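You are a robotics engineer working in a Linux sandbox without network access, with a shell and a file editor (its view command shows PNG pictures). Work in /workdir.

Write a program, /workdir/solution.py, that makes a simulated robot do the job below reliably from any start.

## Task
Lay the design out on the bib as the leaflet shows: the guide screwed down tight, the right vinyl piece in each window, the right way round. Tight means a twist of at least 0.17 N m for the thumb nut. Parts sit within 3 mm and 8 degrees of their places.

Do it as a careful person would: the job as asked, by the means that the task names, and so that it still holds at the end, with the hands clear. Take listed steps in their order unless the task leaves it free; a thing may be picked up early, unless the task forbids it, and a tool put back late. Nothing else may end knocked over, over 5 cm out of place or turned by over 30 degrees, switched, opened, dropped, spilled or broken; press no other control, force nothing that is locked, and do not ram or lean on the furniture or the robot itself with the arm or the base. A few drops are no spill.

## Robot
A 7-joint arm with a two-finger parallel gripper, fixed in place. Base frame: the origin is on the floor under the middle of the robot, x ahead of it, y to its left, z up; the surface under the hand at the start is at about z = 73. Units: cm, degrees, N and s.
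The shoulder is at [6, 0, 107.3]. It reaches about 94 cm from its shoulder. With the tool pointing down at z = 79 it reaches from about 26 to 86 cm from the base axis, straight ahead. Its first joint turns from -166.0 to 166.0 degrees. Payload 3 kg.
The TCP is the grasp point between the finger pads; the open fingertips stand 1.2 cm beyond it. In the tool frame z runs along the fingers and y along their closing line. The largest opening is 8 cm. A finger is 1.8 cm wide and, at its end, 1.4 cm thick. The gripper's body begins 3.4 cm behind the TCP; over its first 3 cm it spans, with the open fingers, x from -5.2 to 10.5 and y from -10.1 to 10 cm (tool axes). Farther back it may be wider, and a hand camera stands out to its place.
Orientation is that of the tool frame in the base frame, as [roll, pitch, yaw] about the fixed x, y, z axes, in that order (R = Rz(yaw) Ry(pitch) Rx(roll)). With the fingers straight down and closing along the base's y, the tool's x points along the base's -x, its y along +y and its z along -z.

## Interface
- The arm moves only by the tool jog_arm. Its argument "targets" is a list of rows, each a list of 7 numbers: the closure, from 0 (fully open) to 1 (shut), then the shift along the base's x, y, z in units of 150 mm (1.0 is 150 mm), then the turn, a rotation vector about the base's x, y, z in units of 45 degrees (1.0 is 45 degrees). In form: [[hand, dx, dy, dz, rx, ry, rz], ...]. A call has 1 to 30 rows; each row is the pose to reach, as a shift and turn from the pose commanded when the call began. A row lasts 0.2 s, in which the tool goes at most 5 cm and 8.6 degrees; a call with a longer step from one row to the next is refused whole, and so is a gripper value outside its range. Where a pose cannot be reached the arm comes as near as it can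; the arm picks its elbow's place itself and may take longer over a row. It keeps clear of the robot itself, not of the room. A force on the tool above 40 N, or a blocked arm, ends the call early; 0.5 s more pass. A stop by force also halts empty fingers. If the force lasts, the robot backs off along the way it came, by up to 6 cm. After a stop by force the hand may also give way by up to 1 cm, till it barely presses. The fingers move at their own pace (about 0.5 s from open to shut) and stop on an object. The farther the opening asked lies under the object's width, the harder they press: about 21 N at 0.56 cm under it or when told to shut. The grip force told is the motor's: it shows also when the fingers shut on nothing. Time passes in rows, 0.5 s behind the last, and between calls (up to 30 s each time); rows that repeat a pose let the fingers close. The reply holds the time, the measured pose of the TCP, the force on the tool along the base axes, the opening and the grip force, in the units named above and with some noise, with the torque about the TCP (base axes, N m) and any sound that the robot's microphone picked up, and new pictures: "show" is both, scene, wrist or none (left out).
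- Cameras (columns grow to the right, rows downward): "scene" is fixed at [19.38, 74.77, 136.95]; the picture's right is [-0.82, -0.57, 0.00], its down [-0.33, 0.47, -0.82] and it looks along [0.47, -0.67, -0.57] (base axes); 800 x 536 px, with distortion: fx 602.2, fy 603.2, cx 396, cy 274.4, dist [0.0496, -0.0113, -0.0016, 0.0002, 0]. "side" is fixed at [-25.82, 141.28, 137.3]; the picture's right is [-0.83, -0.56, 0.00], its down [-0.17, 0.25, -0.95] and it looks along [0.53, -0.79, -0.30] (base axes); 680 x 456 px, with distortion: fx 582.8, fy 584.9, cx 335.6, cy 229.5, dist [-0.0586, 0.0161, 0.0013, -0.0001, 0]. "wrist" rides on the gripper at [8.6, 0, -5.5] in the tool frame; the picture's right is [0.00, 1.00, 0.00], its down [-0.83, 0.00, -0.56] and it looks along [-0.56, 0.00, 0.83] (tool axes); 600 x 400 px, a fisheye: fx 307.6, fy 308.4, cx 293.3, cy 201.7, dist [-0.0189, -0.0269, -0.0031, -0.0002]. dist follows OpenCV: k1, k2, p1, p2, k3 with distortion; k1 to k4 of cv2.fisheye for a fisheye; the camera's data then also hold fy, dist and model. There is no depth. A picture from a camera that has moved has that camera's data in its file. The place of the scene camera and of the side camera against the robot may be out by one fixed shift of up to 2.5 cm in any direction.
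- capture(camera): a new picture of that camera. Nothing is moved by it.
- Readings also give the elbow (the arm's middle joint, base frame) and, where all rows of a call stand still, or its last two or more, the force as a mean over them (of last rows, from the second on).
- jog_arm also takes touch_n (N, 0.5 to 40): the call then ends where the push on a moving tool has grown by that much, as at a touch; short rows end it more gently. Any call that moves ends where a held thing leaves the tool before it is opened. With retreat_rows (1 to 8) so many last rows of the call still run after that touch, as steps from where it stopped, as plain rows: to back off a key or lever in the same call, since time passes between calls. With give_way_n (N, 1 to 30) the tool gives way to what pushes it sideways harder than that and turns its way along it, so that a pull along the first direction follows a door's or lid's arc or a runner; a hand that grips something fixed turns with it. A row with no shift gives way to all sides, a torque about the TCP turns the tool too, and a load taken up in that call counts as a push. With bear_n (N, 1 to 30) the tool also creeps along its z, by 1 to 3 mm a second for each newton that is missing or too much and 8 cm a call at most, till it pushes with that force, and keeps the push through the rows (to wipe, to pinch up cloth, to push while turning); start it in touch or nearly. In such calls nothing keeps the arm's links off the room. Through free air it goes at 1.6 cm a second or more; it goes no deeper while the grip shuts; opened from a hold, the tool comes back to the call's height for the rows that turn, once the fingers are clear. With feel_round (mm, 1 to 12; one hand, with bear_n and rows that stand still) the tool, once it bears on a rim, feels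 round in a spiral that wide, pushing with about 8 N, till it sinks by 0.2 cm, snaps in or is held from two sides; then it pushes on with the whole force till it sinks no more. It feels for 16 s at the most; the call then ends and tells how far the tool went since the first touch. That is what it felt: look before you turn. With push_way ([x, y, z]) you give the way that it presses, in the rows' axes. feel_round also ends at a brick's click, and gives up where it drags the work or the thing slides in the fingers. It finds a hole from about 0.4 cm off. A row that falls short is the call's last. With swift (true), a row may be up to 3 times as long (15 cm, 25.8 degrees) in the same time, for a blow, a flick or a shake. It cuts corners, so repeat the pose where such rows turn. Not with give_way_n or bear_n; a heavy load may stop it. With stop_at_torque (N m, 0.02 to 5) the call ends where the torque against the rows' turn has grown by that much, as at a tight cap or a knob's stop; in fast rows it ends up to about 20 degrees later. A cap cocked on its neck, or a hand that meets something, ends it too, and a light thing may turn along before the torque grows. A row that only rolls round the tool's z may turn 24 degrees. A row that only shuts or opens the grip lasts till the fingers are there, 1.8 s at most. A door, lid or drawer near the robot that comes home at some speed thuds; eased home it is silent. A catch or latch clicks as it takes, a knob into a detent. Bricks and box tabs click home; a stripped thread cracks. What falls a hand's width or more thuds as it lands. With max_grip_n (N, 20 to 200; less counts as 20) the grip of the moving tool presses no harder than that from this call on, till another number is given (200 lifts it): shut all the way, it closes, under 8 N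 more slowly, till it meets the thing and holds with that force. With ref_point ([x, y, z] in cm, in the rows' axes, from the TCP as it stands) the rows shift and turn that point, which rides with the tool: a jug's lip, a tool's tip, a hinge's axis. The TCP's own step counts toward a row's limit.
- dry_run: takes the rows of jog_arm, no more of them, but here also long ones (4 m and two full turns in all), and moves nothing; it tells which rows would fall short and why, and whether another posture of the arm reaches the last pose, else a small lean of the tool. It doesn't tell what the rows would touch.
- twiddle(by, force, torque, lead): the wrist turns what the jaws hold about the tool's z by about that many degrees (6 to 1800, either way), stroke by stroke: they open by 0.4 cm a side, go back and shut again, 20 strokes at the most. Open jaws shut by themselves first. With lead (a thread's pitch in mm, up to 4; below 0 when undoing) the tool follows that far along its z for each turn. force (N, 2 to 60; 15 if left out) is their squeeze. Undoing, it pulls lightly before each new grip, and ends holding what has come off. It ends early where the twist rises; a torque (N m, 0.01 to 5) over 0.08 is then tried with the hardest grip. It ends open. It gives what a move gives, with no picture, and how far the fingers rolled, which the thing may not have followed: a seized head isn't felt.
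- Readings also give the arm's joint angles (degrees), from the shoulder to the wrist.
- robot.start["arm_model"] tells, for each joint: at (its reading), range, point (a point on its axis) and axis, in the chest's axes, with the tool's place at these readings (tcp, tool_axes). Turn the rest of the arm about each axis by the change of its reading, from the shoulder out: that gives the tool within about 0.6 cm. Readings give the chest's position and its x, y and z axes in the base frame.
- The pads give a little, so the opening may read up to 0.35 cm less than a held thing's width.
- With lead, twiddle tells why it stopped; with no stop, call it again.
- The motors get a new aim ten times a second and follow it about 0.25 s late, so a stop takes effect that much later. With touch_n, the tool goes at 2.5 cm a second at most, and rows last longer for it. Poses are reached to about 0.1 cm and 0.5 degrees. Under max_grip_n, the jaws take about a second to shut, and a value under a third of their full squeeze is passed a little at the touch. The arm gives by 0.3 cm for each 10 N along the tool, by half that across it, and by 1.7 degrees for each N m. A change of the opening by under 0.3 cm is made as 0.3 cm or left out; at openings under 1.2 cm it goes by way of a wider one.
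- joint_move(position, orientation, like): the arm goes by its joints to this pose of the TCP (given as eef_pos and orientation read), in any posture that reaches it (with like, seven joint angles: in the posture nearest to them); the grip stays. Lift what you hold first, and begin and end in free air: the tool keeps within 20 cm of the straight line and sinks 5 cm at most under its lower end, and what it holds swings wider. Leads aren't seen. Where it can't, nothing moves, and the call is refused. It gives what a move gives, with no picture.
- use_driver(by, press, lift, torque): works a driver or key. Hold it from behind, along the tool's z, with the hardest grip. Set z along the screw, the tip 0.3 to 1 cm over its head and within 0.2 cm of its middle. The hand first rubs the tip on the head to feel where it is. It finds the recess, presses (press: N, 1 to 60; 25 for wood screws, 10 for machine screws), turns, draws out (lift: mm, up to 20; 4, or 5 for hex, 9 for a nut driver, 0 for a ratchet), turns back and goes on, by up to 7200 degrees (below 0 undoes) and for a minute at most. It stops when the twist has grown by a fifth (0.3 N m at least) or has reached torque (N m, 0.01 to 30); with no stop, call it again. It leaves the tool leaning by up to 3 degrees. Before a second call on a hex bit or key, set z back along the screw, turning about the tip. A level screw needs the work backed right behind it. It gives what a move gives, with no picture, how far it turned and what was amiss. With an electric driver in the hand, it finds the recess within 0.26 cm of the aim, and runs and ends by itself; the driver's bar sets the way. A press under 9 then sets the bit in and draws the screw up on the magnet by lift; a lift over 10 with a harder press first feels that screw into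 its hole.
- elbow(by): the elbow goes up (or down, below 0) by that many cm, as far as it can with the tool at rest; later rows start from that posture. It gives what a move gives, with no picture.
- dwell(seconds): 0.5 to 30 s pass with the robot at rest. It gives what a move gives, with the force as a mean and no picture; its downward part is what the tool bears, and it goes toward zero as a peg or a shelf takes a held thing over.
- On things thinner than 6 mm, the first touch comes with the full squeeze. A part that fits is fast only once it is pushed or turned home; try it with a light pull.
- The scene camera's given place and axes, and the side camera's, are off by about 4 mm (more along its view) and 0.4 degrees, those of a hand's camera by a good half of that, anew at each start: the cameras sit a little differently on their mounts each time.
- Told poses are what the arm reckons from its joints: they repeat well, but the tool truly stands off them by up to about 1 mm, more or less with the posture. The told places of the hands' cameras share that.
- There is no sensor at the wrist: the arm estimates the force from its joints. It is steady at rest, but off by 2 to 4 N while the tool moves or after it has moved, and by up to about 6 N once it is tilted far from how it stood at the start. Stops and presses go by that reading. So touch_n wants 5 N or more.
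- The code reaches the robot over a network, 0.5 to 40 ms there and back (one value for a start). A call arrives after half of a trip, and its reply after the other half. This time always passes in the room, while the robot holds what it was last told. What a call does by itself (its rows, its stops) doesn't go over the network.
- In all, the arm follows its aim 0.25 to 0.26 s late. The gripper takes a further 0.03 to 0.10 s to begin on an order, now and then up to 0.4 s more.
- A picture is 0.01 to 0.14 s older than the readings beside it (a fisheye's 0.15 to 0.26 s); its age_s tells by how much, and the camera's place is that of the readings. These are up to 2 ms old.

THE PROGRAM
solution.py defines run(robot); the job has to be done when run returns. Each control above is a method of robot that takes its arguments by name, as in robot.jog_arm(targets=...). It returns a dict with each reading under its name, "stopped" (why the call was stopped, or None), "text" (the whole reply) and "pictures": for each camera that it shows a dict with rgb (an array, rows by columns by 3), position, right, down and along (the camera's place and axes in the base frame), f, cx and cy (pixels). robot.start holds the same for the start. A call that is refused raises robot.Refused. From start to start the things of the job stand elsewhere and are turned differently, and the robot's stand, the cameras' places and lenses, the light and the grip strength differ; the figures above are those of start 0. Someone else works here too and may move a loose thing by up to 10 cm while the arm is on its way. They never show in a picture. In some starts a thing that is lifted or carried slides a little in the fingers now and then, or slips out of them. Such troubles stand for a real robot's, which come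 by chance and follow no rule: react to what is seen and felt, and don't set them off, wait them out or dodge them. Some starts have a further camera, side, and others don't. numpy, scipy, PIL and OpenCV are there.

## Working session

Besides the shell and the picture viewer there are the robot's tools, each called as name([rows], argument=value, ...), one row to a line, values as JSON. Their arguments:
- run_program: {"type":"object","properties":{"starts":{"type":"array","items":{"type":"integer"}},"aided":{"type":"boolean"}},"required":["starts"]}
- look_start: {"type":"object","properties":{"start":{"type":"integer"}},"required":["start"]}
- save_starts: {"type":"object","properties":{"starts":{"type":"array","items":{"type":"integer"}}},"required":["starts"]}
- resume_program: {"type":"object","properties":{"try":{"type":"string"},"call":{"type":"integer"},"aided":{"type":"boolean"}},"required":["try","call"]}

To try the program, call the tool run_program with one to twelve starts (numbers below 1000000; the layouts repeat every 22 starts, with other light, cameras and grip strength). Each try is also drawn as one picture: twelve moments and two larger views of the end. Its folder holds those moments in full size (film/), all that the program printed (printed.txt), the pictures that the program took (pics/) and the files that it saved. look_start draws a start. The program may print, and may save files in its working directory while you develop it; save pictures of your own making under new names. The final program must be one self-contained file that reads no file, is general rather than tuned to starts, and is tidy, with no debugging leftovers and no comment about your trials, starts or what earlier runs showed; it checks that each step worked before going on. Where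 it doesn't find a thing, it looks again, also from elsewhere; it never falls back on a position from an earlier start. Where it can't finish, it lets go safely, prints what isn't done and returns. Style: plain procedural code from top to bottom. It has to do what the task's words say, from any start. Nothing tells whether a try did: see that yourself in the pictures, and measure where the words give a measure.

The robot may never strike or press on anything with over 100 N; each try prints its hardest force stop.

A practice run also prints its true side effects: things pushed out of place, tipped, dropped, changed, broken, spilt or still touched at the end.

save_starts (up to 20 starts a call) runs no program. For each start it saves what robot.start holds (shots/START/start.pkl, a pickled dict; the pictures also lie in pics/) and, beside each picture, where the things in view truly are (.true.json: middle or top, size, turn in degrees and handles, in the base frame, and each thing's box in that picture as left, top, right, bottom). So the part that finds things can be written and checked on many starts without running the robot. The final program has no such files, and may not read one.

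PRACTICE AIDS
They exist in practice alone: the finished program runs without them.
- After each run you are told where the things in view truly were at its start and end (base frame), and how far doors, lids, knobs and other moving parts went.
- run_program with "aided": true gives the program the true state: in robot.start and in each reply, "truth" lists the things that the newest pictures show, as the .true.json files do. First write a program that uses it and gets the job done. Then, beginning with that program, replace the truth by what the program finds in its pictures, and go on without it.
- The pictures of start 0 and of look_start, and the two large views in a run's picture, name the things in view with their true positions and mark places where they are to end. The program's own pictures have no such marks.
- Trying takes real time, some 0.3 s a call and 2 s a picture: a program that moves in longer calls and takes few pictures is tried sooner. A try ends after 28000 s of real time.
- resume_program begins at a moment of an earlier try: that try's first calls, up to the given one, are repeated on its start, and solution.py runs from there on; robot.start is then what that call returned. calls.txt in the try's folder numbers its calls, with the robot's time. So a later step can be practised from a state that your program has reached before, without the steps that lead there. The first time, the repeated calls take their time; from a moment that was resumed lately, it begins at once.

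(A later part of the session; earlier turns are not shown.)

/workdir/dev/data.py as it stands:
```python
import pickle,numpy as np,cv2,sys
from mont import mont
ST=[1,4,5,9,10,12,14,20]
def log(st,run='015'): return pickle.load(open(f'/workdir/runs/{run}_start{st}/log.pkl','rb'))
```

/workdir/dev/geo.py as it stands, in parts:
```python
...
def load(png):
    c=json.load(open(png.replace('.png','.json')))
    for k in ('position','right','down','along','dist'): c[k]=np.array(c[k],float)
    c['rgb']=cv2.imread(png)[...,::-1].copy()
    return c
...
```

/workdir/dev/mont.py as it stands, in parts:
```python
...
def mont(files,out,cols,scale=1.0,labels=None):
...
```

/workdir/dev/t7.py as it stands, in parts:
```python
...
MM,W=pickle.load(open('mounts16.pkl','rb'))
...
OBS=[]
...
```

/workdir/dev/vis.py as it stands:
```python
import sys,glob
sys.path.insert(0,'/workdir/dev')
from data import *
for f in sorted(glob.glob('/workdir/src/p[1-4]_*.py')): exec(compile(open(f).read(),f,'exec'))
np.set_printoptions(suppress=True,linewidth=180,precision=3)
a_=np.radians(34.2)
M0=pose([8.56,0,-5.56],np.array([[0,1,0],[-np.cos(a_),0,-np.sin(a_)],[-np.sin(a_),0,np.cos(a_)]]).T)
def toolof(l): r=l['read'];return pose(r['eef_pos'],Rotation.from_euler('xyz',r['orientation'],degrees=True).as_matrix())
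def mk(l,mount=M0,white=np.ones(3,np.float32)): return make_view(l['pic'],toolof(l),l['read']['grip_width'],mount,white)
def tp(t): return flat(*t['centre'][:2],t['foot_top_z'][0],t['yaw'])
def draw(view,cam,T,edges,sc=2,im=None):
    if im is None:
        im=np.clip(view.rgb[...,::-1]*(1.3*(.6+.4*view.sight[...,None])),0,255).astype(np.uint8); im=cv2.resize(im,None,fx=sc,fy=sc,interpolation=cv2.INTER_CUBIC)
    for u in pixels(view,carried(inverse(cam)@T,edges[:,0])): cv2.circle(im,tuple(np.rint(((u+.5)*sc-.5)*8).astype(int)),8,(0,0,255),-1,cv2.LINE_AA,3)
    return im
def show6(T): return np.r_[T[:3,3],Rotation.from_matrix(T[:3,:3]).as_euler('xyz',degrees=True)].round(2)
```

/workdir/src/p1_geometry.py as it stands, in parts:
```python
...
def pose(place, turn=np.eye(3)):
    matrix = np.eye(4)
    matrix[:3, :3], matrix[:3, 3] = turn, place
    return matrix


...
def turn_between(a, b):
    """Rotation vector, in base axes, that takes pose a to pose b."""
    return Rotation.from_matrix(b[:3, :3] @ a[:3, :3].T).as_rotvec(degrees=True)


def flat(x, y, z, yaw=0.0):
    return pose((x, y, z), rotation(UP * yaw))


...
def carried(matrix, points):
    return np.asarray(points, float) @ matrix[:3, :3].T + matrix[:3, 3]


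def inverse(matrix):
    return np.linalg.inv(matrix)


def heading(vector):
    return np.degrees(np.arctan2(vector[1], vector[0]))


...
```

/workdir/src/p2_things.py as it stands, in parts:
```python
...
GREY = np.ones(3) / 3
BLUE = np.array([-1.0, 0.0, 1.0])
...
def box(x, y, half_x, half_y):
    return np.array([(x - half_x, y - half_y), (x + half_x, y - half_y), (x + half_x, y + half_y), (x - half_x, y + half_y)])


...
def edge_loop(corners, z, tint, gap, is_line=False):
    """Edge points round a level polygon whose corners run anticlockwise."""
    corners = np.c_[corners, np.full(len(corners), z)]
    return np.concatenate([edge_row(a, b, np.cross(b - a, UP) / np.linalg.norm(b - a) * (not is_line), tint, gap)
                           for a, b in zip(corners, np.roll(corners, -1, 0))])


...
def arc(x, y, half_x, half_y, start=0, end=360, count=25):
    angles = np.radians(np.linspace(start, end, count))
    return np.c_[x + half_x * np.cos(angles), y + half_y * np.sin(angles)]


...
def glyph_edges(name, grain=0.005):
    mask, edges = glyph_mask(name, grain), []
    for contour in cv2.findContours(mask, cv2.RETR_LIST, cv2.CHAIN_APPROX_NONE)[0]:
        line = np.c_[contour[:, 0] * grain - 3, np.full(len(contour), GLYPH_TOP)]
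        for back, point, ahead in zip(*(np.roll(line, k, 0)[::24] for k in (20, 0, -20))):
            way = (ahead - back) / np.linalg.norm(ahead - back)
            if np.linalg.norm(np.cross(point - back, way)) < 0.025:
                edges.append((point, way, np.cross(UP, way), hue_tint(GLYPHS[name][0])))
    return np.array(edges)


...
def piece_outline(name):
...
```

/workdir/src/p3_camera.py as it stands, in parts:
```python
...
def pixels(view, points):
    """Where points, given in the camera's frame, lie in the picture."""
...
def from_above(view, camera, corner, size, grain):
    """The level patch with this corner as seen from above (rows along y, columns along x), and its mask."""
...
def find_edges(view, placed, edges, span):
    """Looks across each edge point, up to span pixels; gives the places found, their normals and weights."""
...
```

```bash
cd /workdir; python - <<'E'
p='src/p2_things.py';s=open(p).read()
s=s.replace('''            way = (ahead - back) / np.linalg.norm(ahead - back)
            if np.linalg.norm(np.cross(point - back, way)) < 0.025:''','''            way = (ahead - back) / (np.linalg.norm(ahead - back) + 1e-9)
            if len(line) > 100 and np.linalg.norm(np.cross(point - back, way)) < 0.025:''')
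open(p,'w').write(s)
E
cd dev; cat > t8.py <<'E'
from t7 import *
ims=[];R=[]
for st,name,T0,sh,d_,p_,ls in OBS:
    T,q=fit(piece_outline(name),T0,[sh['hover'],sh['near']],(.2,.2,.2,.01,.01,2),(6,4,2,2))
    tool=sh['shut'][0].tool
    # expected: tab squared to the jaws and centred
    yaw=heading(T[:3,0])+d_
    tab=carried(T,(0,1.745,0)); tab-=tool[:3,1]*((tab-tool[:3,3])@tool[:3,1])
    E=flat(*tab,yaw)@pose((0,-1.745,0))
    H0=inverse(tool)@E
    out=[]
    for k in ('shut','up'):
        v=sh[k][0]
        H,q=fit(piece_outline(name),H0,[(v,MM[st])],(.3,.05,.3,1,5,1),(10,6,4,2,2))
        out.append(np.r_[carried(H,(0,1.745,0))-carried(H0,(0,1.745,0)),turn_between(H0,H),q])
        if k=='up' and (len(ims)<14 or d_ or p_):
            im=draw(v,MM[st],H,piece_outline(name)((inverse(H)@MM[st])[:3,3]),2);u=pixels(v,carried(inverse(MM[st]),carried(H,(0,.5,.5))));ims.append(cv2.getRectSubPix(im,(340,280),tuple(map(float,u*2))))
    print(st,name[:4].ljust(4),d_,p_,out[0].round(2),out[1].round(2))
    R.append(out)
R=np.array(R);print(R.mean(0),R.std(0),sep='\n')
mont(ims[:25],'a.png',5)
E
python t8.py
```

```text
9 U    0.0 0.0 [ 0.07  0.01 -0.07  0.06 -0.3  -0.45  1.  ] [ 0.08  0.   -0.07  0.4  -0.38 -0.34  0.94]
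9 L    0.0 0.0 [ 0.06 -0.01 -0.06  0.73 -1.61 -0.16  0.95] [ 0.1  -0.01 -0.08  1.11 -2.39  0.23  0.91]
9 hear 0.0 0.0 [-0.02  0.03 -0.03 -0.27 -0.98 -0.31  1.  ] [-0.02  0.03 -0.03 -0.28 -0.97 -0.33  1.  ]
9 K    0.0 0.0 [ 0.02  0.02 -0.04 -0.26 -0.72  0.61  0.95] [-0.01  0.02 -0.01 -0.24 -0.79  0.56  0.94]
9 diam 0.0 0.0 [ 0.04  0.03 -0.01 -0.16 -1.45 -0.67  1.  ] [ 0.05  0.03 -0.01 -0.1  -1.47 -0.69  1.  ]
9 Y    0.0 0.0 [ 0.03  0.03 -0.   -0.51 -1.38 -0.48  1.  ] [ 0.03  0.03  0.   -0.37 -1.18 -0.44  1.  ]
9 flow 30.0 -36.0 [-0.24  0.   -0.12 -0.37 -1.83  0.17  0.37] [ 0.18  0.    0.12 -0.14 -0.58  0.57  0.5 ]
10 K    0.0 0.0 [ 0.05  0.02 -0.07 -0.39 -0.83 -0.61  1.  ] [ 0.02  0.02 -0.03 -0.46 -0.44 -0.59  0.93]
10 L    0.0 0.0 [-0.    0.01 -0.02 -0.15 -0.21  0.17  0.87] [-0.03  0.01  0.01 -0.08  0.24  0.21  0.9 ]
10 U    0.0 0.0 [ 0.07  0.03 -0.04 -0.23  0.66 -1.15  0.78] [-0.04  0.01  0.02 -0.22  0.35  0.03  0.84]
10 flow 0.0 0.0 [ 0.03  0.02  0.    0.16 -0.17 -0.01  0.95] [-0.    0.02  0.02 -0.21  0.31  0.14  0.99]
10 hear 0.0 0.0 [ 0.05  0.02 -0.02 -0.23 -1.18  0.14  1.  ] [ 0.03  0.02 -0.01 -0.56 -1.16 -0.02  0.97]
10 Y    0.0 0.0 [ 0.01  0.02  0.   -0.08 -0.54 -0.56  0.97] [-0.02  0.02  0.03 -0.77 -0.26 -0.7   0.95]
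10 diam 0.0 0.0 [ 0.07 -0.02 -0.03  0.19 -1.34  0.05  0.97] [ 0.05 -0.02 -0.02  0.15 -1.27  0.03  0.97]
10 C    0.0 6.0 [ 0.03  0.02 -0.01 -0.13 -0.63 -0.26  0.99] [-0.03  0.02  0.03 -0.36 -0.85  0.23  0.97]
12 diam 0.0 0.0 [ 0.02  0.03 -0.03 -0.4  -0.6   0.63  1.  ] [ 0.    0.03 -0.01 -0.52 -1.11  0.36  1.  ]
12 U    0.0 0.0 [-0.02  0.03 -0.   -0.1  -0.44  0.4   0.95] [-0.    0.03 -0.01 -0.34 -0.09  0.05  1.  ]
12 hear 0.0 0.0 [-0.01  0.03 -0.02 -0.62 -1.    0.62  0.94] [-0.02  0.03  0.06  0.18  0.35  0.21  1.  ]
12 L    0.0 0.0 [ 0.02  0.02  0.01  0.01 -0.13  0.15  0.79] [-0.01  0.02  0.04  0.13 -0.16  0.24  0.96]
12 K    0.0 0.0 [-0.    0.03 -0.04 -0.26 -0.54 -0.01  0.99] [-0.04  0.03  0.02 -0.42  0.55 -0.33  0.96]
12 Y    0.0 0.0 [ 0.07  0.04 -0.09 -0.42 -1.03  0.01  0.99] [ 0.04  0.04 -0.07 -0.61 -1.29  0.13  1.  ]
12 flow 35.0 -39.0 [-0.02  0.01 -0.05 -0.39 -1.35  0.42  0.59] [-0.03  0.01 -0.05 -0.32 -0.19  0.31  0.62]
12 C    0.0 0.0 [ 0.04  0.03 -0.03  0.04 -0.17 -0.35  1.  ] [ 0.04  0.03 -0.02 -0.08 -0.38 -0.63  1.  ]
18 K    0.0 0.0 [-0.    0.01  0.    0.04 -0.34 -0.36  1.  ] [ 0.03  0.02 -0.    0.05 -0.64 -0.71  0.97]
18 U    0.0 0.0 [ 0.03  0.01 -0.01  0.4  -0.5   0.04  0.95] [ 0.03  0.01 -0.01  0.37 -0.46  0.01  0.96]
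18 hear 0.0 0.0 [ 0.04  0.02 -0.01  0.04 -0.86  0.29  0.94] [-0.02  0.01  0.05  0.29 -0.35  0.32  1.  ]
18 flow 0.0 0.0 [ 0.02  0.02 -0.05  0.13 -0.26 -0.09  0.99] [-0.02  0.03 -0.03  0.03 -0.09  0.21  0.92]
18 diam 0.0 0.0 [-0.02  0.02  0.02  0.09 -0.54  0.32  1.  ] [-0.03  0.02  0.01 -0.52 -0.95  0.34  1.  ]
18 Y    0.0 -27.0 [ 0.01 -0.   -0.01  0.2  -0.61 -0.31  0.95] [ 0.01 -0.01  0.01  0.23 -0.23 -0.18  0.95]
18 C    0.0 0.0 [ 0.03  0.03 -0.02 -0.49 -0.81 -0.14  1.  ] [ 0.02  0.03 -0.02 -0.97 -1.15 -0.01  1.  ]
20 L    10.0 0.0 [ 0.05  0.02 -0.02  0.01 -1.73 -0.12  0.83] [ 0.    0.01  0.02  0.2  -0.43  0.47  0.96]
20 K    0.0 0.0 [ 0.01  0.02 -0.04 -0.06 -0.73 -0.29  0.98] [ 0.02  0.02 -0.03 -0.22 -0.24 -0.61  0.97]
20 hear 0.0 0.0 [ 0.01 -0.   -0.03  0.57 -0.88 -0.35  1.  ] [ 0.02 -0.01 -0.02  0.98 -1.19  0.04  1.  ]
20 U    0.0 0.0 [ 0.02 -0.   -0.02  0.21 -0.51  0.27  1.  ] [-0.   -0.   -0.01  0.58 -0.57  0.21  0.99]
20 diam 0.0 0.0 [ 0.04  0.02 -0.09 -0.59 -1.5  -0.18  1.  ] [ 0.04  0.02 -0.08 -0.57 -1.42 -0.4   1.  ]
20 flow 0.0 21.0 [ 0.02 -0.   -0.04  0.3  -0.71  0.25  0.87] [-0.06 -0.01  0.02  0.75 -0.7  -0.34  0.67]
20 Y    0.0 0.0 [-0.01  0.01  0.06  0.5   0.36  0.39  0.96] [-0.02  0.01  0.07  0.51 -0.18  0.4   0.97]
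20 C    25.0 -30.0 [-0.11 -0.01 -0.17  0.51 -0.05 -0.44  0.85] [-0.12 -0.01 -0.16  0.62 -1.18 -0.46  0.85]
23 U    0.0 0.0 [ 0.03 -0.   -0.05  0.07 -0.33 -0.24  1.  ] [ 0.01 -0.   -0.03  0.18 -0.55 -0.33  0.88]
23 K    0.0 0.0 [-0.03  0.01  0.05  0.04 -0.57  0.01  0.99] [-0.04  0.02  0.05 -0.43 -0.84 -0.32  0.95]
23 Y    0.0 0.0 [-0.    0.02  0.06 -0.18 -0.96 -0.04  0.99] [ 0.02  0.02  0.04 -0.39 -0.9  -0.14  0.99]
23 hear 0.0 0.0 [ 0.05  0.02 -0.1  -1.14 -0.87  0.54  1.  ] [ 0.03  0.02 -0.04  0.04  0.07  0.23  0.91]
23 flow 0.0 0.0 [ 0.05  0.01 -0.06  0.2  -0.22  0.45  0.99] [ 0.08  0.02 -0.09 -0.48 -0.38  0.21  1.  ]
23 C    0.0 0.0 [ 0.01  0.02  0.01  0.25 -0.11  0.47  0.97] [-0.01  0.02  0.02 -0.22  0.11  0.58  1.  ]
23 diam -10.0 21.0 [ 0.12 -0.02 -0.08  0.75 -1.44  0.97  0.97] [ 0.01 -0.02 -0.    0.49 -0.42 -0.05  0.58]
23 L    0.0 0.0 [-0.02  0.    0.02  0.29 -0.48 -0.26  0.93] [-0.02  0.    0.02  0.33 -0.52 -0.27  0.93]
[[ 0.015  0.015 -0.03  -0.035 -0.704 -0.01   0.939]
 [ 0.007  0.014 -0.006 -0.049 -0.573 -0.034  0.929]]
[[0.053 0.014 0.043 0.368 0.531 0.41  0.114]
 [0.046 0.015 0.047 0.453 0.577 0.366 0.113]]
```

View /workdir/dev/a.png

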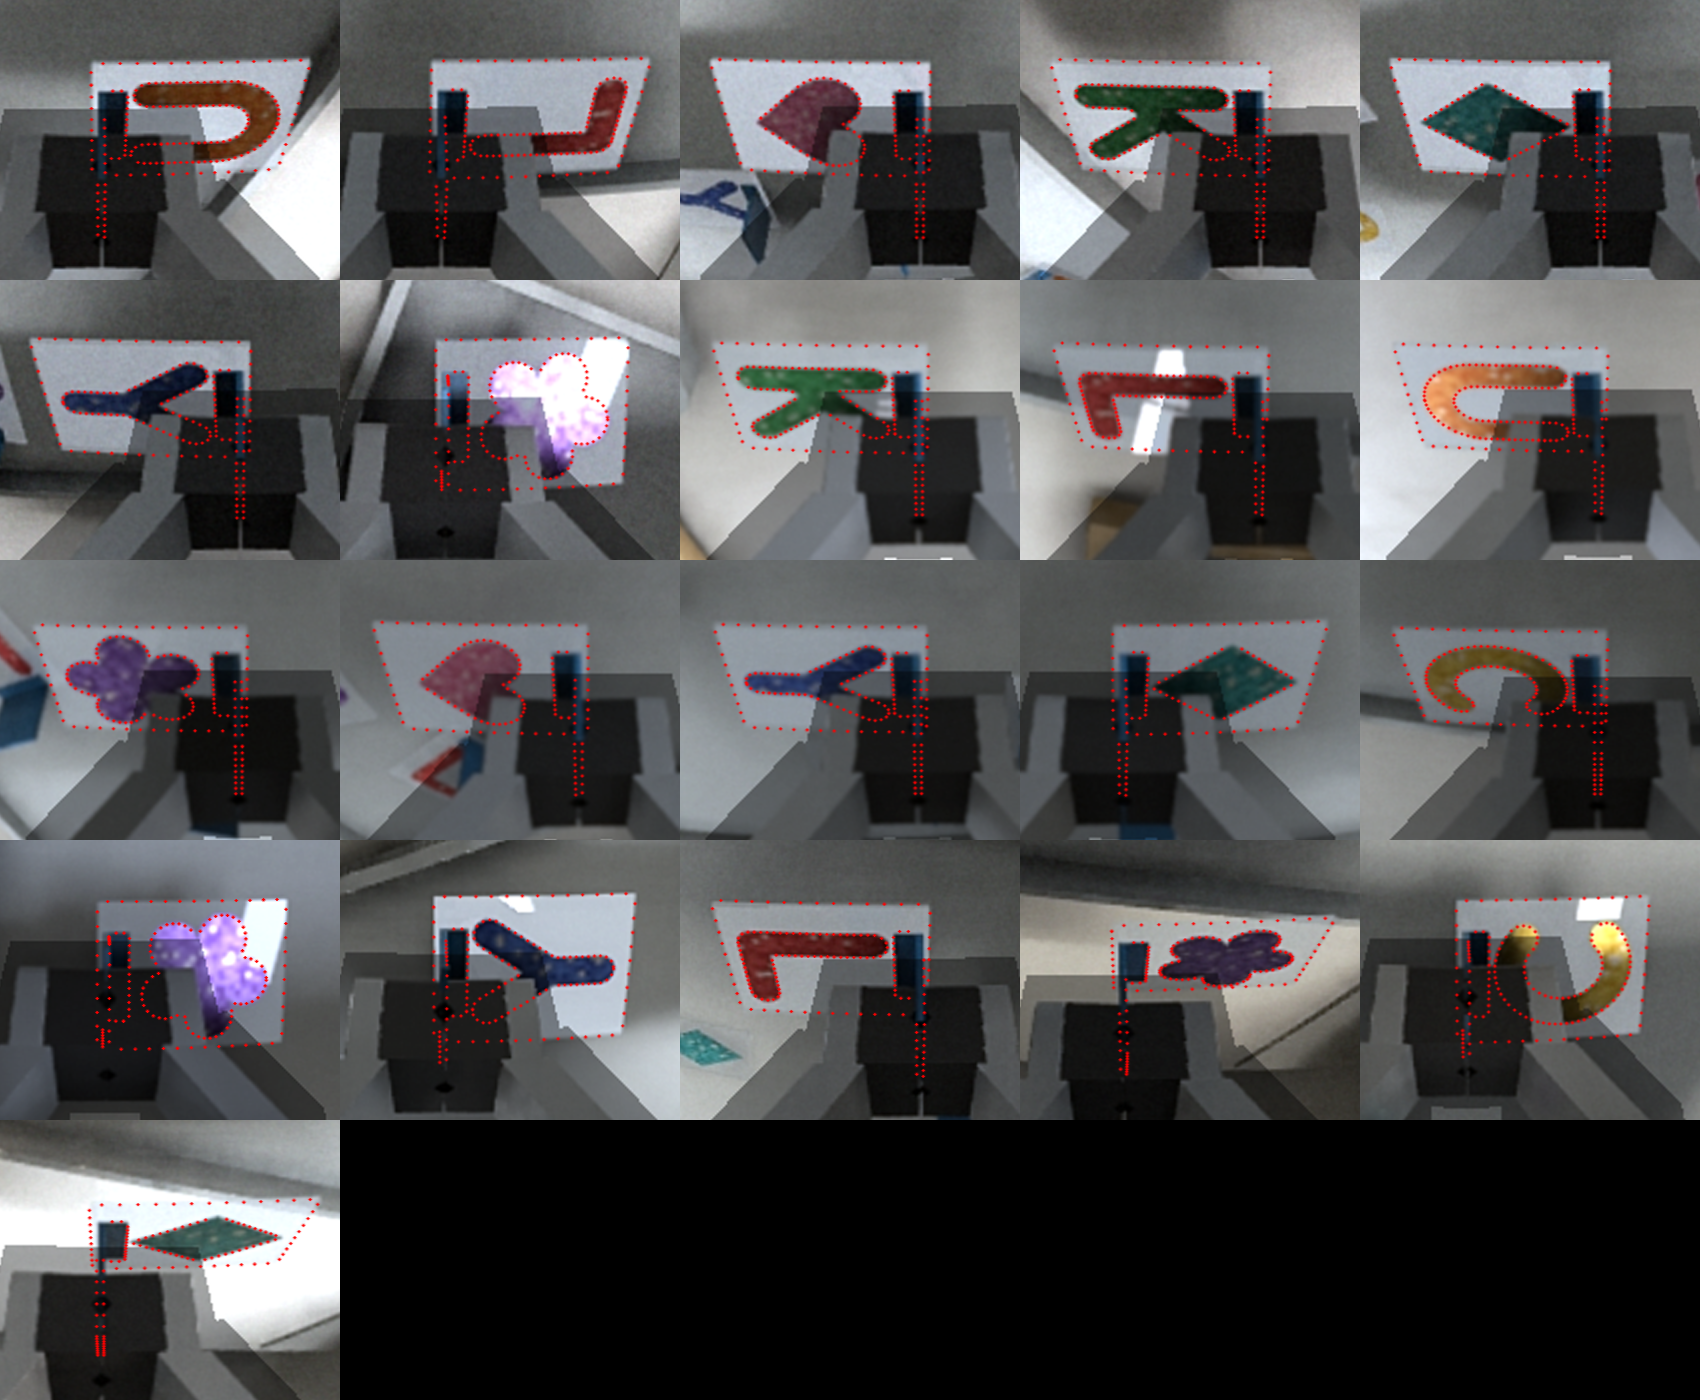

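```bash
cd /workdir/dev; cat > t9.py <<'E'
from vis import *
MM,W=pickle.load(open('mounts16.pkl','rb'))
ims=[];nut=[]
for st in (9,10,12,18,20,23):
    LL=log(st,'016')
    for l in LL:
        if l['tag']=='jig' and st in (9,20):
            J=[tp(t) for t in l['truth'] if 'pressing' in t['name']][0]
            v=mk(l,MM[st],W[st]);cam=v.tool@MM[st]
            im,m=from_above(v,inverse(J)@cam,np.array([-18,-13,2.2]),(36,26),.04)
            ims.append(np.clip(im[::-1,:,::-1]*1.2,0,255).astype(np.uint8)); print(st,(inverse(J)@cam)[:3,3])
        if 'nut' in l['tag'] and l['tag'].split('|')[-1] in('hover','near','up'):
            n,x,y,z,*_=l['tag'].split('|');v=mk(l,MM[st],W[st]);cam=v.tool@MM[st]
            u=pixels(v,carried(inverse(cam),[float(x),float(y),float(z)+.7+3*l['tag'].endswith('up')]))
            nut.append(cv2.resize(cv2.getRectSubPix(np.clip(v.rgb[...,::-1]*1.4,0,255),(130,130),tuple(map(float,u))),None,fx=1.5,fy=1.5,interpolation=cv2.INTER_CUBIC).clip(0,255).astype(np.uint8))
mont(ims,'a.png',2);mont(nut,'b.png',9)
import glob,json
for st in range(22):
    f=glob.glob(f'/workdir/shots/{st}/pics/*scene.true.json')
    if f:
        T=json.load(open(f[0]));T=T if isinstance(T,list) else T.get('things',T)
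        print(st,[(t['name'][:8],t['centre'][:2],t['yaw']) for t in T if 'tray' in t['name'] or 'jig' in t['name']])
E
python t9.py
```

```text
9 [ 0.931  5.798 23.441]
9 [ 5.778 -0.89  23.499]
20 [ 6.206 -0.143 23.501]
20 [-0.115 -6.14  23.461]
0 [('pressing', [67.9, 3.4], -91.0), ('transfer', [70.0, -28.0], -90.0)]
1 [('pressing', [70.9, 9.8], -87.0)]
2 [('pressing', [71.3, 9.7], 81.0)]
3 [('pressing', [71.9, 4.3], -91.0)]
4 [('pressing', [64.4, 17.9], -7.0), ('transfer', [70.0, -13.0], -90.0)]
5 [('pressing', [62.5, 0.4], -160.0)]
6 [('pressing', [64.3, 10.9], -3.0), ('transfer', [70.0, -23.0], -90.0)]
7 [('pressing', [60.5, 7.0], -162.0)]
8 [('pressing', [66.9, 11.2], -91.0), ('guide tr', [69.1, 44.3], -94.0)]
9 [('pressing', [61.0, 3.1], -171.0), ('transfer', [70.0, -28.0], -90.0)]
10 [('pressing', [68.1, 11.1], -88.0)]
11 [('pressing', [71.0, 13.4], -90.0)]
12 [('pressing', [61.8, 0.2], -172.0), ('transfer', [70.0, -33.0], -90.0)]
13 [('pressing', [65.9, 5.5], 171.0), ('transfer', [70.0, -28.0], -90.0)]
14 [('pressing', [58.7, 0.3], -12.0), ('guide tr', [69.2, 39.5], -93.0)]
15 [('pressing', [67.6, 9.5], -91.0), ('transfer', [70.0, -23.0], -90.0)]
16 [('pressing', [66.9, 14.3], -98.0)]
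17 [('pressing', [67.3, 7.9], -177.0)]
18 [('pressing', [59.4, -2.4], -179.0), ('transfer', [70.0, -33.0], -90.0)]
19 [('pressing', [67.9, 4.1], -93.0)]
20 [('pressing', [73.5, 0.6], -89.0), ('guide tr', [69.0, 33.5], -89.0)]
21 [('pressing', [67.2, 16.6], -5.0)]
```

View /workdir/dev/a.png

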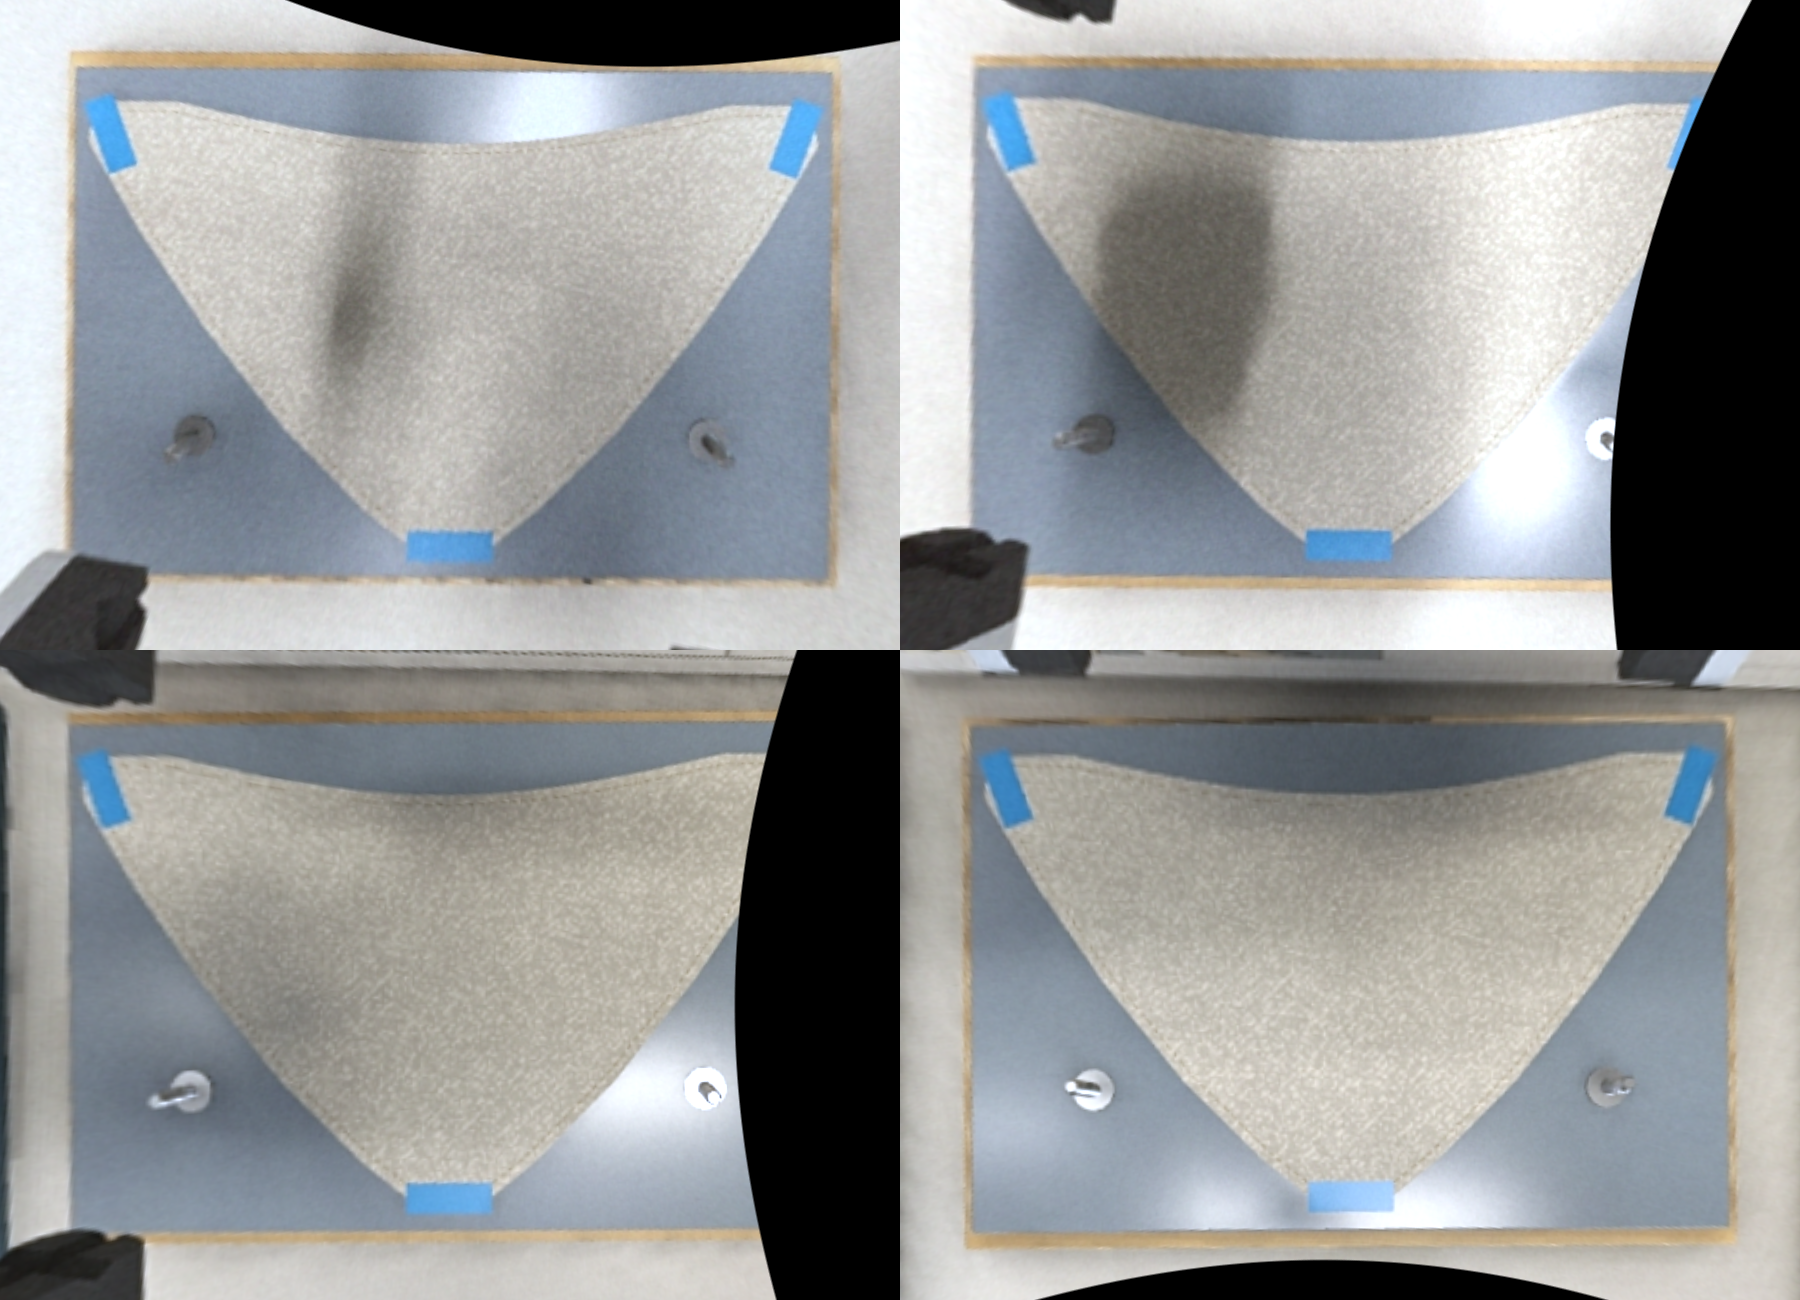

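View /workdir/dev/b.png

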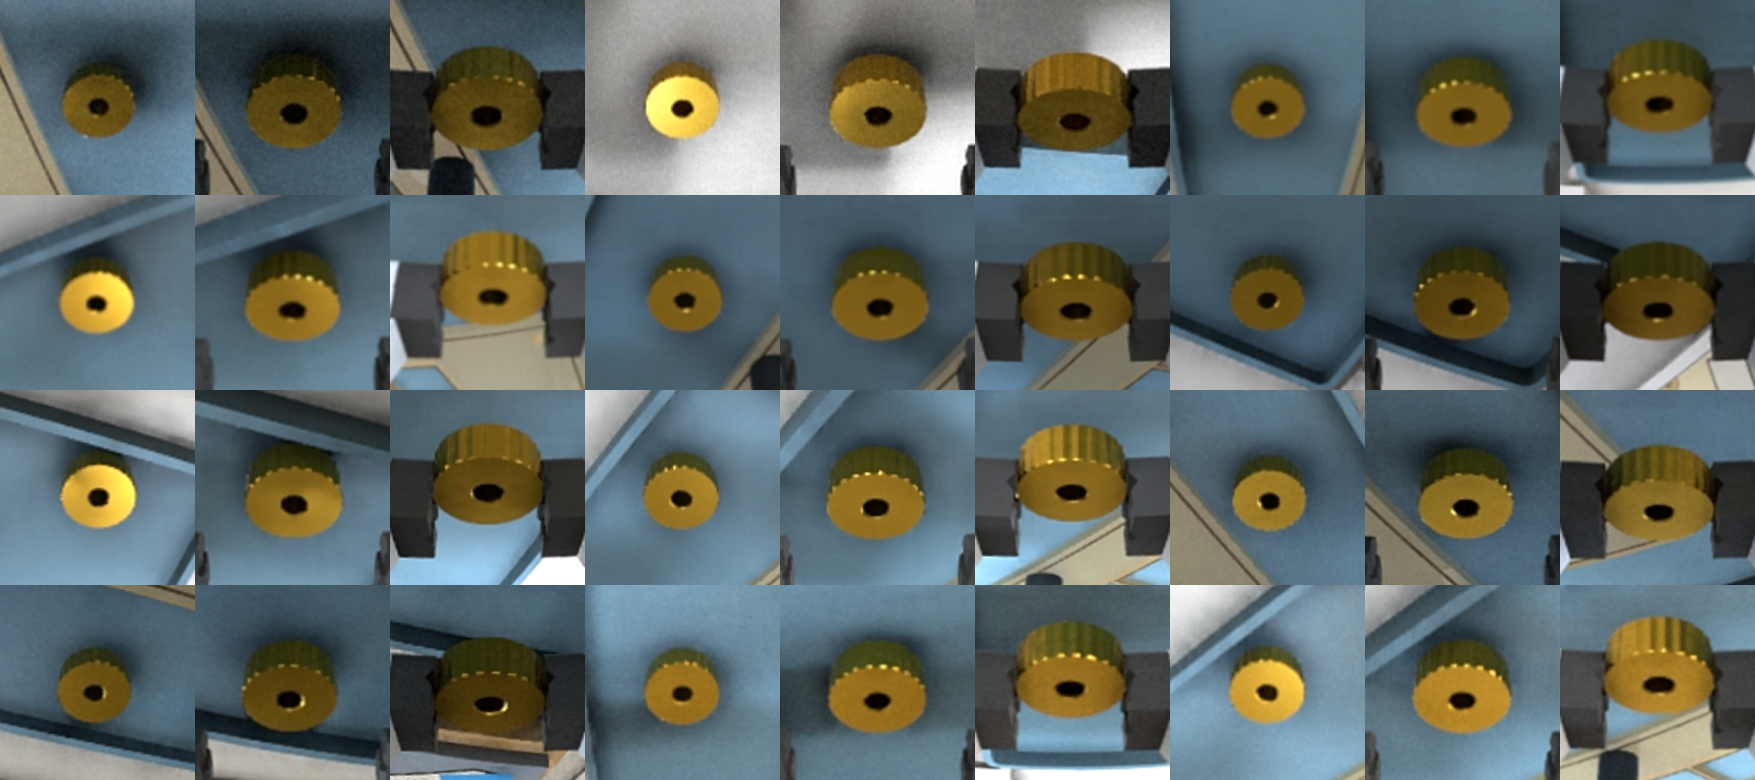

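```bash
cd /workdir; cat >> src/p2_things.py <<'E'


# A nut's frame lies in the middle of its underside.
NUT_RADIUS, NUT_HEIGHT, NUT_HOLE, NUT_HUE = 1.22, 1.35, 0.33, 42


def nut_outline(eye):
    way = heading(eye)
    rims = [(arc(0, 0, NUT_RADIUS, NUT_RADIUS, way + turn - 80, way + turn + 80, 17), z)
            for turn, z in ((0, 0), (180, NUT_HEIGHT))]
    return np.concatenate([edge_loop(rim, z, -BLUE, 1)[:-1] for rim, z in rims]
                          + [edge_loop(arc(0, 0, NUT_HOLE, NUT_HOLE, 0, 340, 18), NUT_HEIGHT, -GREY, 1)])


# The jig's frame lies in the middle of its underside, with the bib's point toward -y.
PAD_TOP, BIB_TOP, STUD_TOP = 2.2, 2.34, 4.1
PAD = box(0, 0, 15.1, 10.1)
HALF_BIB = np.array([(1.9, -8.5), (5.0, -5.75), (7.5, -3.1), (10.0, 0.0), (12.3, 3.3), (13.8, 5.7),
                     (12.9, 8.8), (11.0, 8.8), (8.0, 8.1), (5.0, 7.55), (2.0, 7.25)])
BIB = np.concatenate([HALF_BIB, HALF_BIB[::-1] * (-1, 1)])
CORNER_TAPE = np.array([(13.65, 5.95), (14.65, 8.7), (13.5, 9.05), (12.55, 6.3)])
TAPES = [box(0, -8.8, 1.7, 0.6), CORNER_TAPE, CORNER_TAPE[::-1] * (-1, 1)]
BIB_EDGES = edge_loop(BIB, BIB_TOP - 0.05, GREY - BLUE, 0.8)
JIG_EDGES = np.concatenate([edge_loop(PAD, PAD_TOP, BLUE, 1.0), *(edge_loop(tape, BIB_TOP, BLUE, 0.4) for tape in TAPES),
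                            BIB_EDGES[(BIB_EDGES[:, 0, 1] > -8.3) & (abs(BIB_EDGES[:, 0, 0]) < 12.7)]])


def jig_outline(eye):
    return JIG_EDGES
E
cd dev; cat > t10.py <<'E'
from vis import *
MM,W=pickle.load(open('mounts16.pkl','rb'))
D=[];ims=[];NR=[];ND=[];NH=[]
for st in (9,10,12,18,20,23):
    LL=log(st,'016')
    L=[l for l in LL if l['tag']=='jig']
    J=[tp(t) for t in L[0]['truth'] if 'pressing' in t['name']][0]
    sh=[(v,v.tool@MM[st]) for v in (mk(l,MM[st],W[st]) for l in L)]
    T,q=fit(jig_outline,J,sh,(1,1,.3,.01,.01,3),(8,5,3,2,2))
    singles=[fit(jig_outline,T,[s],(1,1,.01,.01,.01,3),(3,2,2))[0] for s in sh]
    print(st,show6(T),J[:2,3],round(heading(J[:3,0])),round(q,2),[np.r_[(s[:2,3]-T[:2,3]),turn_between(T,s)[2]].round(2) for s in singles])
    for v,cam in sh:
        pl=inverse(cam)@T;E=JIG_EDGES
        f,n,w,seen=find_edges(v,pl,E,3);at=pixels(v,carried(pl,E[:,0]));sc=((pixels(v,carried(pl,E[:,0]+.01*E[:,2]))-at)*n).sum(1)/.01
        D.append(np.where(w>0,((f-at)*n).sum(1)/sc,np.nan))
    G={}
    for l in LL:
        if 'nut' in l['tag']: G.setdefault(l['tag'].rsplit('|',1)[0],{})[l['tag'].rsplit('|',1)[1]]=l
    for tag,ls in G.items():
        n,x,y,z,*_=tag.split('|');T0=flat(float(x),float(y),float(z))
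        sh={k:(v,v.tool@MM[st]) for k,v in ((k,mk(l,MM[st],W[st])) for k,l in ls.items())}
        T,q=fit(nut_outline,T0,[sh['hover'],sh['near']],(.3,.3,.3,.01,.01,.01),(6,4,2,2))
        H0=inverse(sh['shut'][0].tool)@T;H0[1,3]=0
        H,q2=fit(nut_outline,H0,[(sh['up'][0],MM[st])],(.3,.05,.3,1,5,1),(10,6,4,2,2))
        NR.append(np.r_[T[:3,3]-T0[:3,3],q,H[:3,3]-H0[:3,3],turn_between(H0,H),q2])
        for k in ('hover','near'):
            v,cam=sh[k];pl=inverse(cam)@T;E=nut_outline(inverse(pl)[:3,3])
            f,n,w,seen=find_edges(v,pl,E,3);at=pixels(v,carried(pl,E[:,0]));sc=((pixels(v,carried(pl,E[:,0]+.01*E[:,2]))-at)*n).sum(1)/.01
            ND.append(np.where(w>0,((f-at)*n).sum(1)/sc,np.nan))
D=np.nanmedian(D,0)
print(' '.join('(%.1f,%.1f)%.2f'%(*e[0,:2],d) for e,d in list(zip(JIG_EDGES,D))[:100:5]))
print(' '.join('(%.1f,%.1f)%.2f'%(*e[0,:2],d) for e,d in list(zip(JIG_EDGES,D))[100:] if e[0,0]>-.3))
print(np.array(NR).round(2));print(np.nanmedian(ND[::2],0).round(2));print(np.nanmedian(ND[1::2],0).round(2))
E
python t10.py
```

```text
9 [  60.94    3.04   73.06    0.     -0.   -171.44] [61.   3.1] -171 0.88 [array([-0.,  0., -0.]), array([-0.01,  0.  , -0.01])]
10 [ 68.14  11.05  73.07  -0.    -0.   -88.18] [68.1 11.1] -88 0.92 [array([-0.  , -0.02, -0.04]), array([0.01, 0.  , 0.04])]
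12 [  61.72    0.29   73.     -0.     -0.   -172.47] [61.8  0.2] -172 0.88 [array([-0.  , -0.02,  0.04]), array([-0.  ,  0.02, -0.06])]
18 [  59.45   -2.41   73.07   -0.     -0.   -178.81] [59.4 -2.4] -179 0.9 [array([0.01, 0.  , 0.01]), array([-0.04,  0.  , -0.06])]
20 [ 73.41   0.64  73.04  -0.    -0.   -88.68] [73.5  0.6] -89 0.92 [array([ 0.01, -0.  , -0.01]), array([-0.01, -0.  , -0.  ])]
23 [ 70.9    9.8   73.08  -0.    -0.   -87.06] [70.9  9.8] -87 0.91 [array([ 0.  , -0.04, -0.03]), array([-0.01,  0.01,  0.03])]
(-14.4,-10.1)0.08 (-9.4,-10.1)0.05 (-4.5,-10.1)0.05 (0.5,-10.1)0.04 (5.5,-10.1)0.04 (10.4,-10.1)0.04 (15.1,-9.4)-0.03 (15.1,-4.5)-0.03 (15.1,0.5)-0.03 (15.1,5.4)-0.03 (14.4,10.1)0.04 (9.4,10.1)0.01 (4.5,10.1)0.01 (-0.5,10.1)0.03 (-5.5,10.1)0.02 (-10.4,10.1)0.02 (-15.1,9.4)-0.07 (-15.1,4.5)-0.05 (-15.1,-0.5)-0.05 (-15.1,-5.4)-0.06
(-0.2,-9.4)0.00 (0.2,-9.4)0.00 (0.6,-9.4)0.00 (1.0,-9.4)-0.00 (1.4,-9.4)0.00 (1.7,-9.2)-0.00 (1.7,-8.8)-0.01 (1.7,-8.4)-0.01 (1.4,-8.2)0.00 (1.0,-8.2)-0.00 (0.6,-8.2)-0.00 (0.2,-8.2)-0.01 (-0.2,-8.2)0.00 (13.7,6.2)-0.02 (13.9,6.6)-0.02 (14.0,7.0)-0.02 (14.2,7.3)-0.03 (14.3,7.7)-0.01 (14.4,8.1)0.00 (14.6,8.4)0.02 (14.4,8.8)0.00 (14.1,8.9)0.03 (13.7,9.0)0.06 (13.4,8.8)0.00 (13.3,8.4)-0.00 (13.2,8.0)0.00 (13.0,7.7)0.01 (12.9,7.3)0.01 (12.8,6.9)0.02 (12.6,6.6)0.02 (12.8,6.2)0.03 (13.1,6.1)0.04 (13.4,6.0)0.07 (2.3,-8.1)0.11 (2.9,-7.6)0.15 (3.5,-7.1)0.17 (4.0,-6.6)0.13 (4.6,-6.1)0.09 (5.3,-5.4)0.04 (5.8,-4.9)0.07 (6.2,-4.4)0.02 (6.7,-3.9)0.02 (7.2,-3.4)0.01 (7.8,-2.7)-0.00 (8.3,-2.1)-0.01 (8.8,-1.6)-0.02 (9.2,-1.0)-0.03 (9.7,-0.4)-0.03 (10.3,0.4)-0.04 (10.7,1.0)-0.07 (11.2,1.6)-0.08 (11.6,2.3)-0.06 (12.0,2.9)-0.07 (12.5,3.7)-0.07 (12.3,8.8)-0.02 (11.6,8.8)-0.01 (10.5,8.7)0.00 (9.8,8.5)-0.01 (9.2,8.4)0.01 (8.5,8.2)0.02 (7.5,8.0)0.02 (6.8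,7.9)0.01 (6.2,7.8)0.02 (5.5,7.6)0.04 (4.5,7.5)0.03 (3.8,7.4)0.00 (3.2,7.4)0.00 (2.5,7.3)0.01 (1.5,7.2)-0.02 (0.7,7.2)-0.05 (0.0,7.2)-0.05
[[ 0.01 -0.05  0.08  0.67 -0.56  0.02  0.32 -0.1  -4.24  0.03  0.7 ]
 [-0.    0.    0.05  0.68 -0.19  0.02  0.11  0.27 -2.31 -0.01  0.65]
 [-0.01  0.02  0.08  0.63 -0.39  0.01  0.23  0.19 -1.87  0.    0.62]
 [ 0.02  0.03  0.01  0.65 -0.17  0.02  0.08 -0.23 -0.92 -0.01  0.62]
 [-0.11  0.03  0.04  0.69 -0.    0.03  0.   -0.01 -0.44 -0.01  0.67]
 [-0.07  0.09  0.04  0.67 -0.06  0.03  0.07 -0.34 -0.35 -0.01  0.67]
 [-0.01 -0.04  0.02  0.72 -0.25  0.02  0.15 -0.13 -2.89 -0.01  0.66]
 [-0.04 -0.08  0.16  0.69 -0.29  0.01  0.21  0.27 -1.84  0.01  0.62]
 [-0.18  0.01 -0.01  0.67 -0.56  0.04  0.28 -0.47 -4.82 -0.02  0.66]
 [-0.1  -0.03  0.02  0.69 -0.23  0.02  0.15 -0.29 -1.74 -0.03  0.67]
 [ 0.02 -0.    0.04  0.7  -0.21  0.01  0.1  -0.32 -1.72 -0.01  0.64]
 [-0.07 -0.08  0.14  0.68 -0.06  0.01  0.07  0.05 -0.32  0.    0.62]]
[-0.09 -0.1  -0.13 -0.15 -0.17  0.11  0.04  0.03 -0.14 -0.13 -0.16 -0.16 -0.14 -0.13 -0.08 -0.07  0.16  0.01  0.    0.01  0.01  0.01  0.02  0.01  0.01  0.01  0.    0.   -0.
 -0.    0.   -0.   -0.01  0.05 -0.03 -0.03 -0.02 -0.    0.01  0.01  0.01  0.   -0.   -0.   -0.   -0.    0.    0.01  0.    0.   -0.02 -0.02]
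[-0.1  -0.12  0.05  0.04  0.08  0.13  0.05  0.04  0.05 -0.    0.1   0.09  0.09  0.07 -0.12 -0.09   nan -0.    0.    0.    0.01  0.01  0.01  0.01  0.01  0.01  0.01  0.01  0.01
  0.01  0.   -0.   -0.    0.13 -0.01 -0.02 -0.01 -0.01 -0.    0.    0.    0.01  0.01  0.01  0.   -0.    0.    0.    0.    0.   -0.    0.01]/workdir/dev/t10.py:33: RuntimeWarning: All-NaN slice encountered
  print(np.array(NR).round(2));print(np.nanmedian(ND[::2],0).round(2));print(np.nanmedian(ND[1::2],0).round(2))
```

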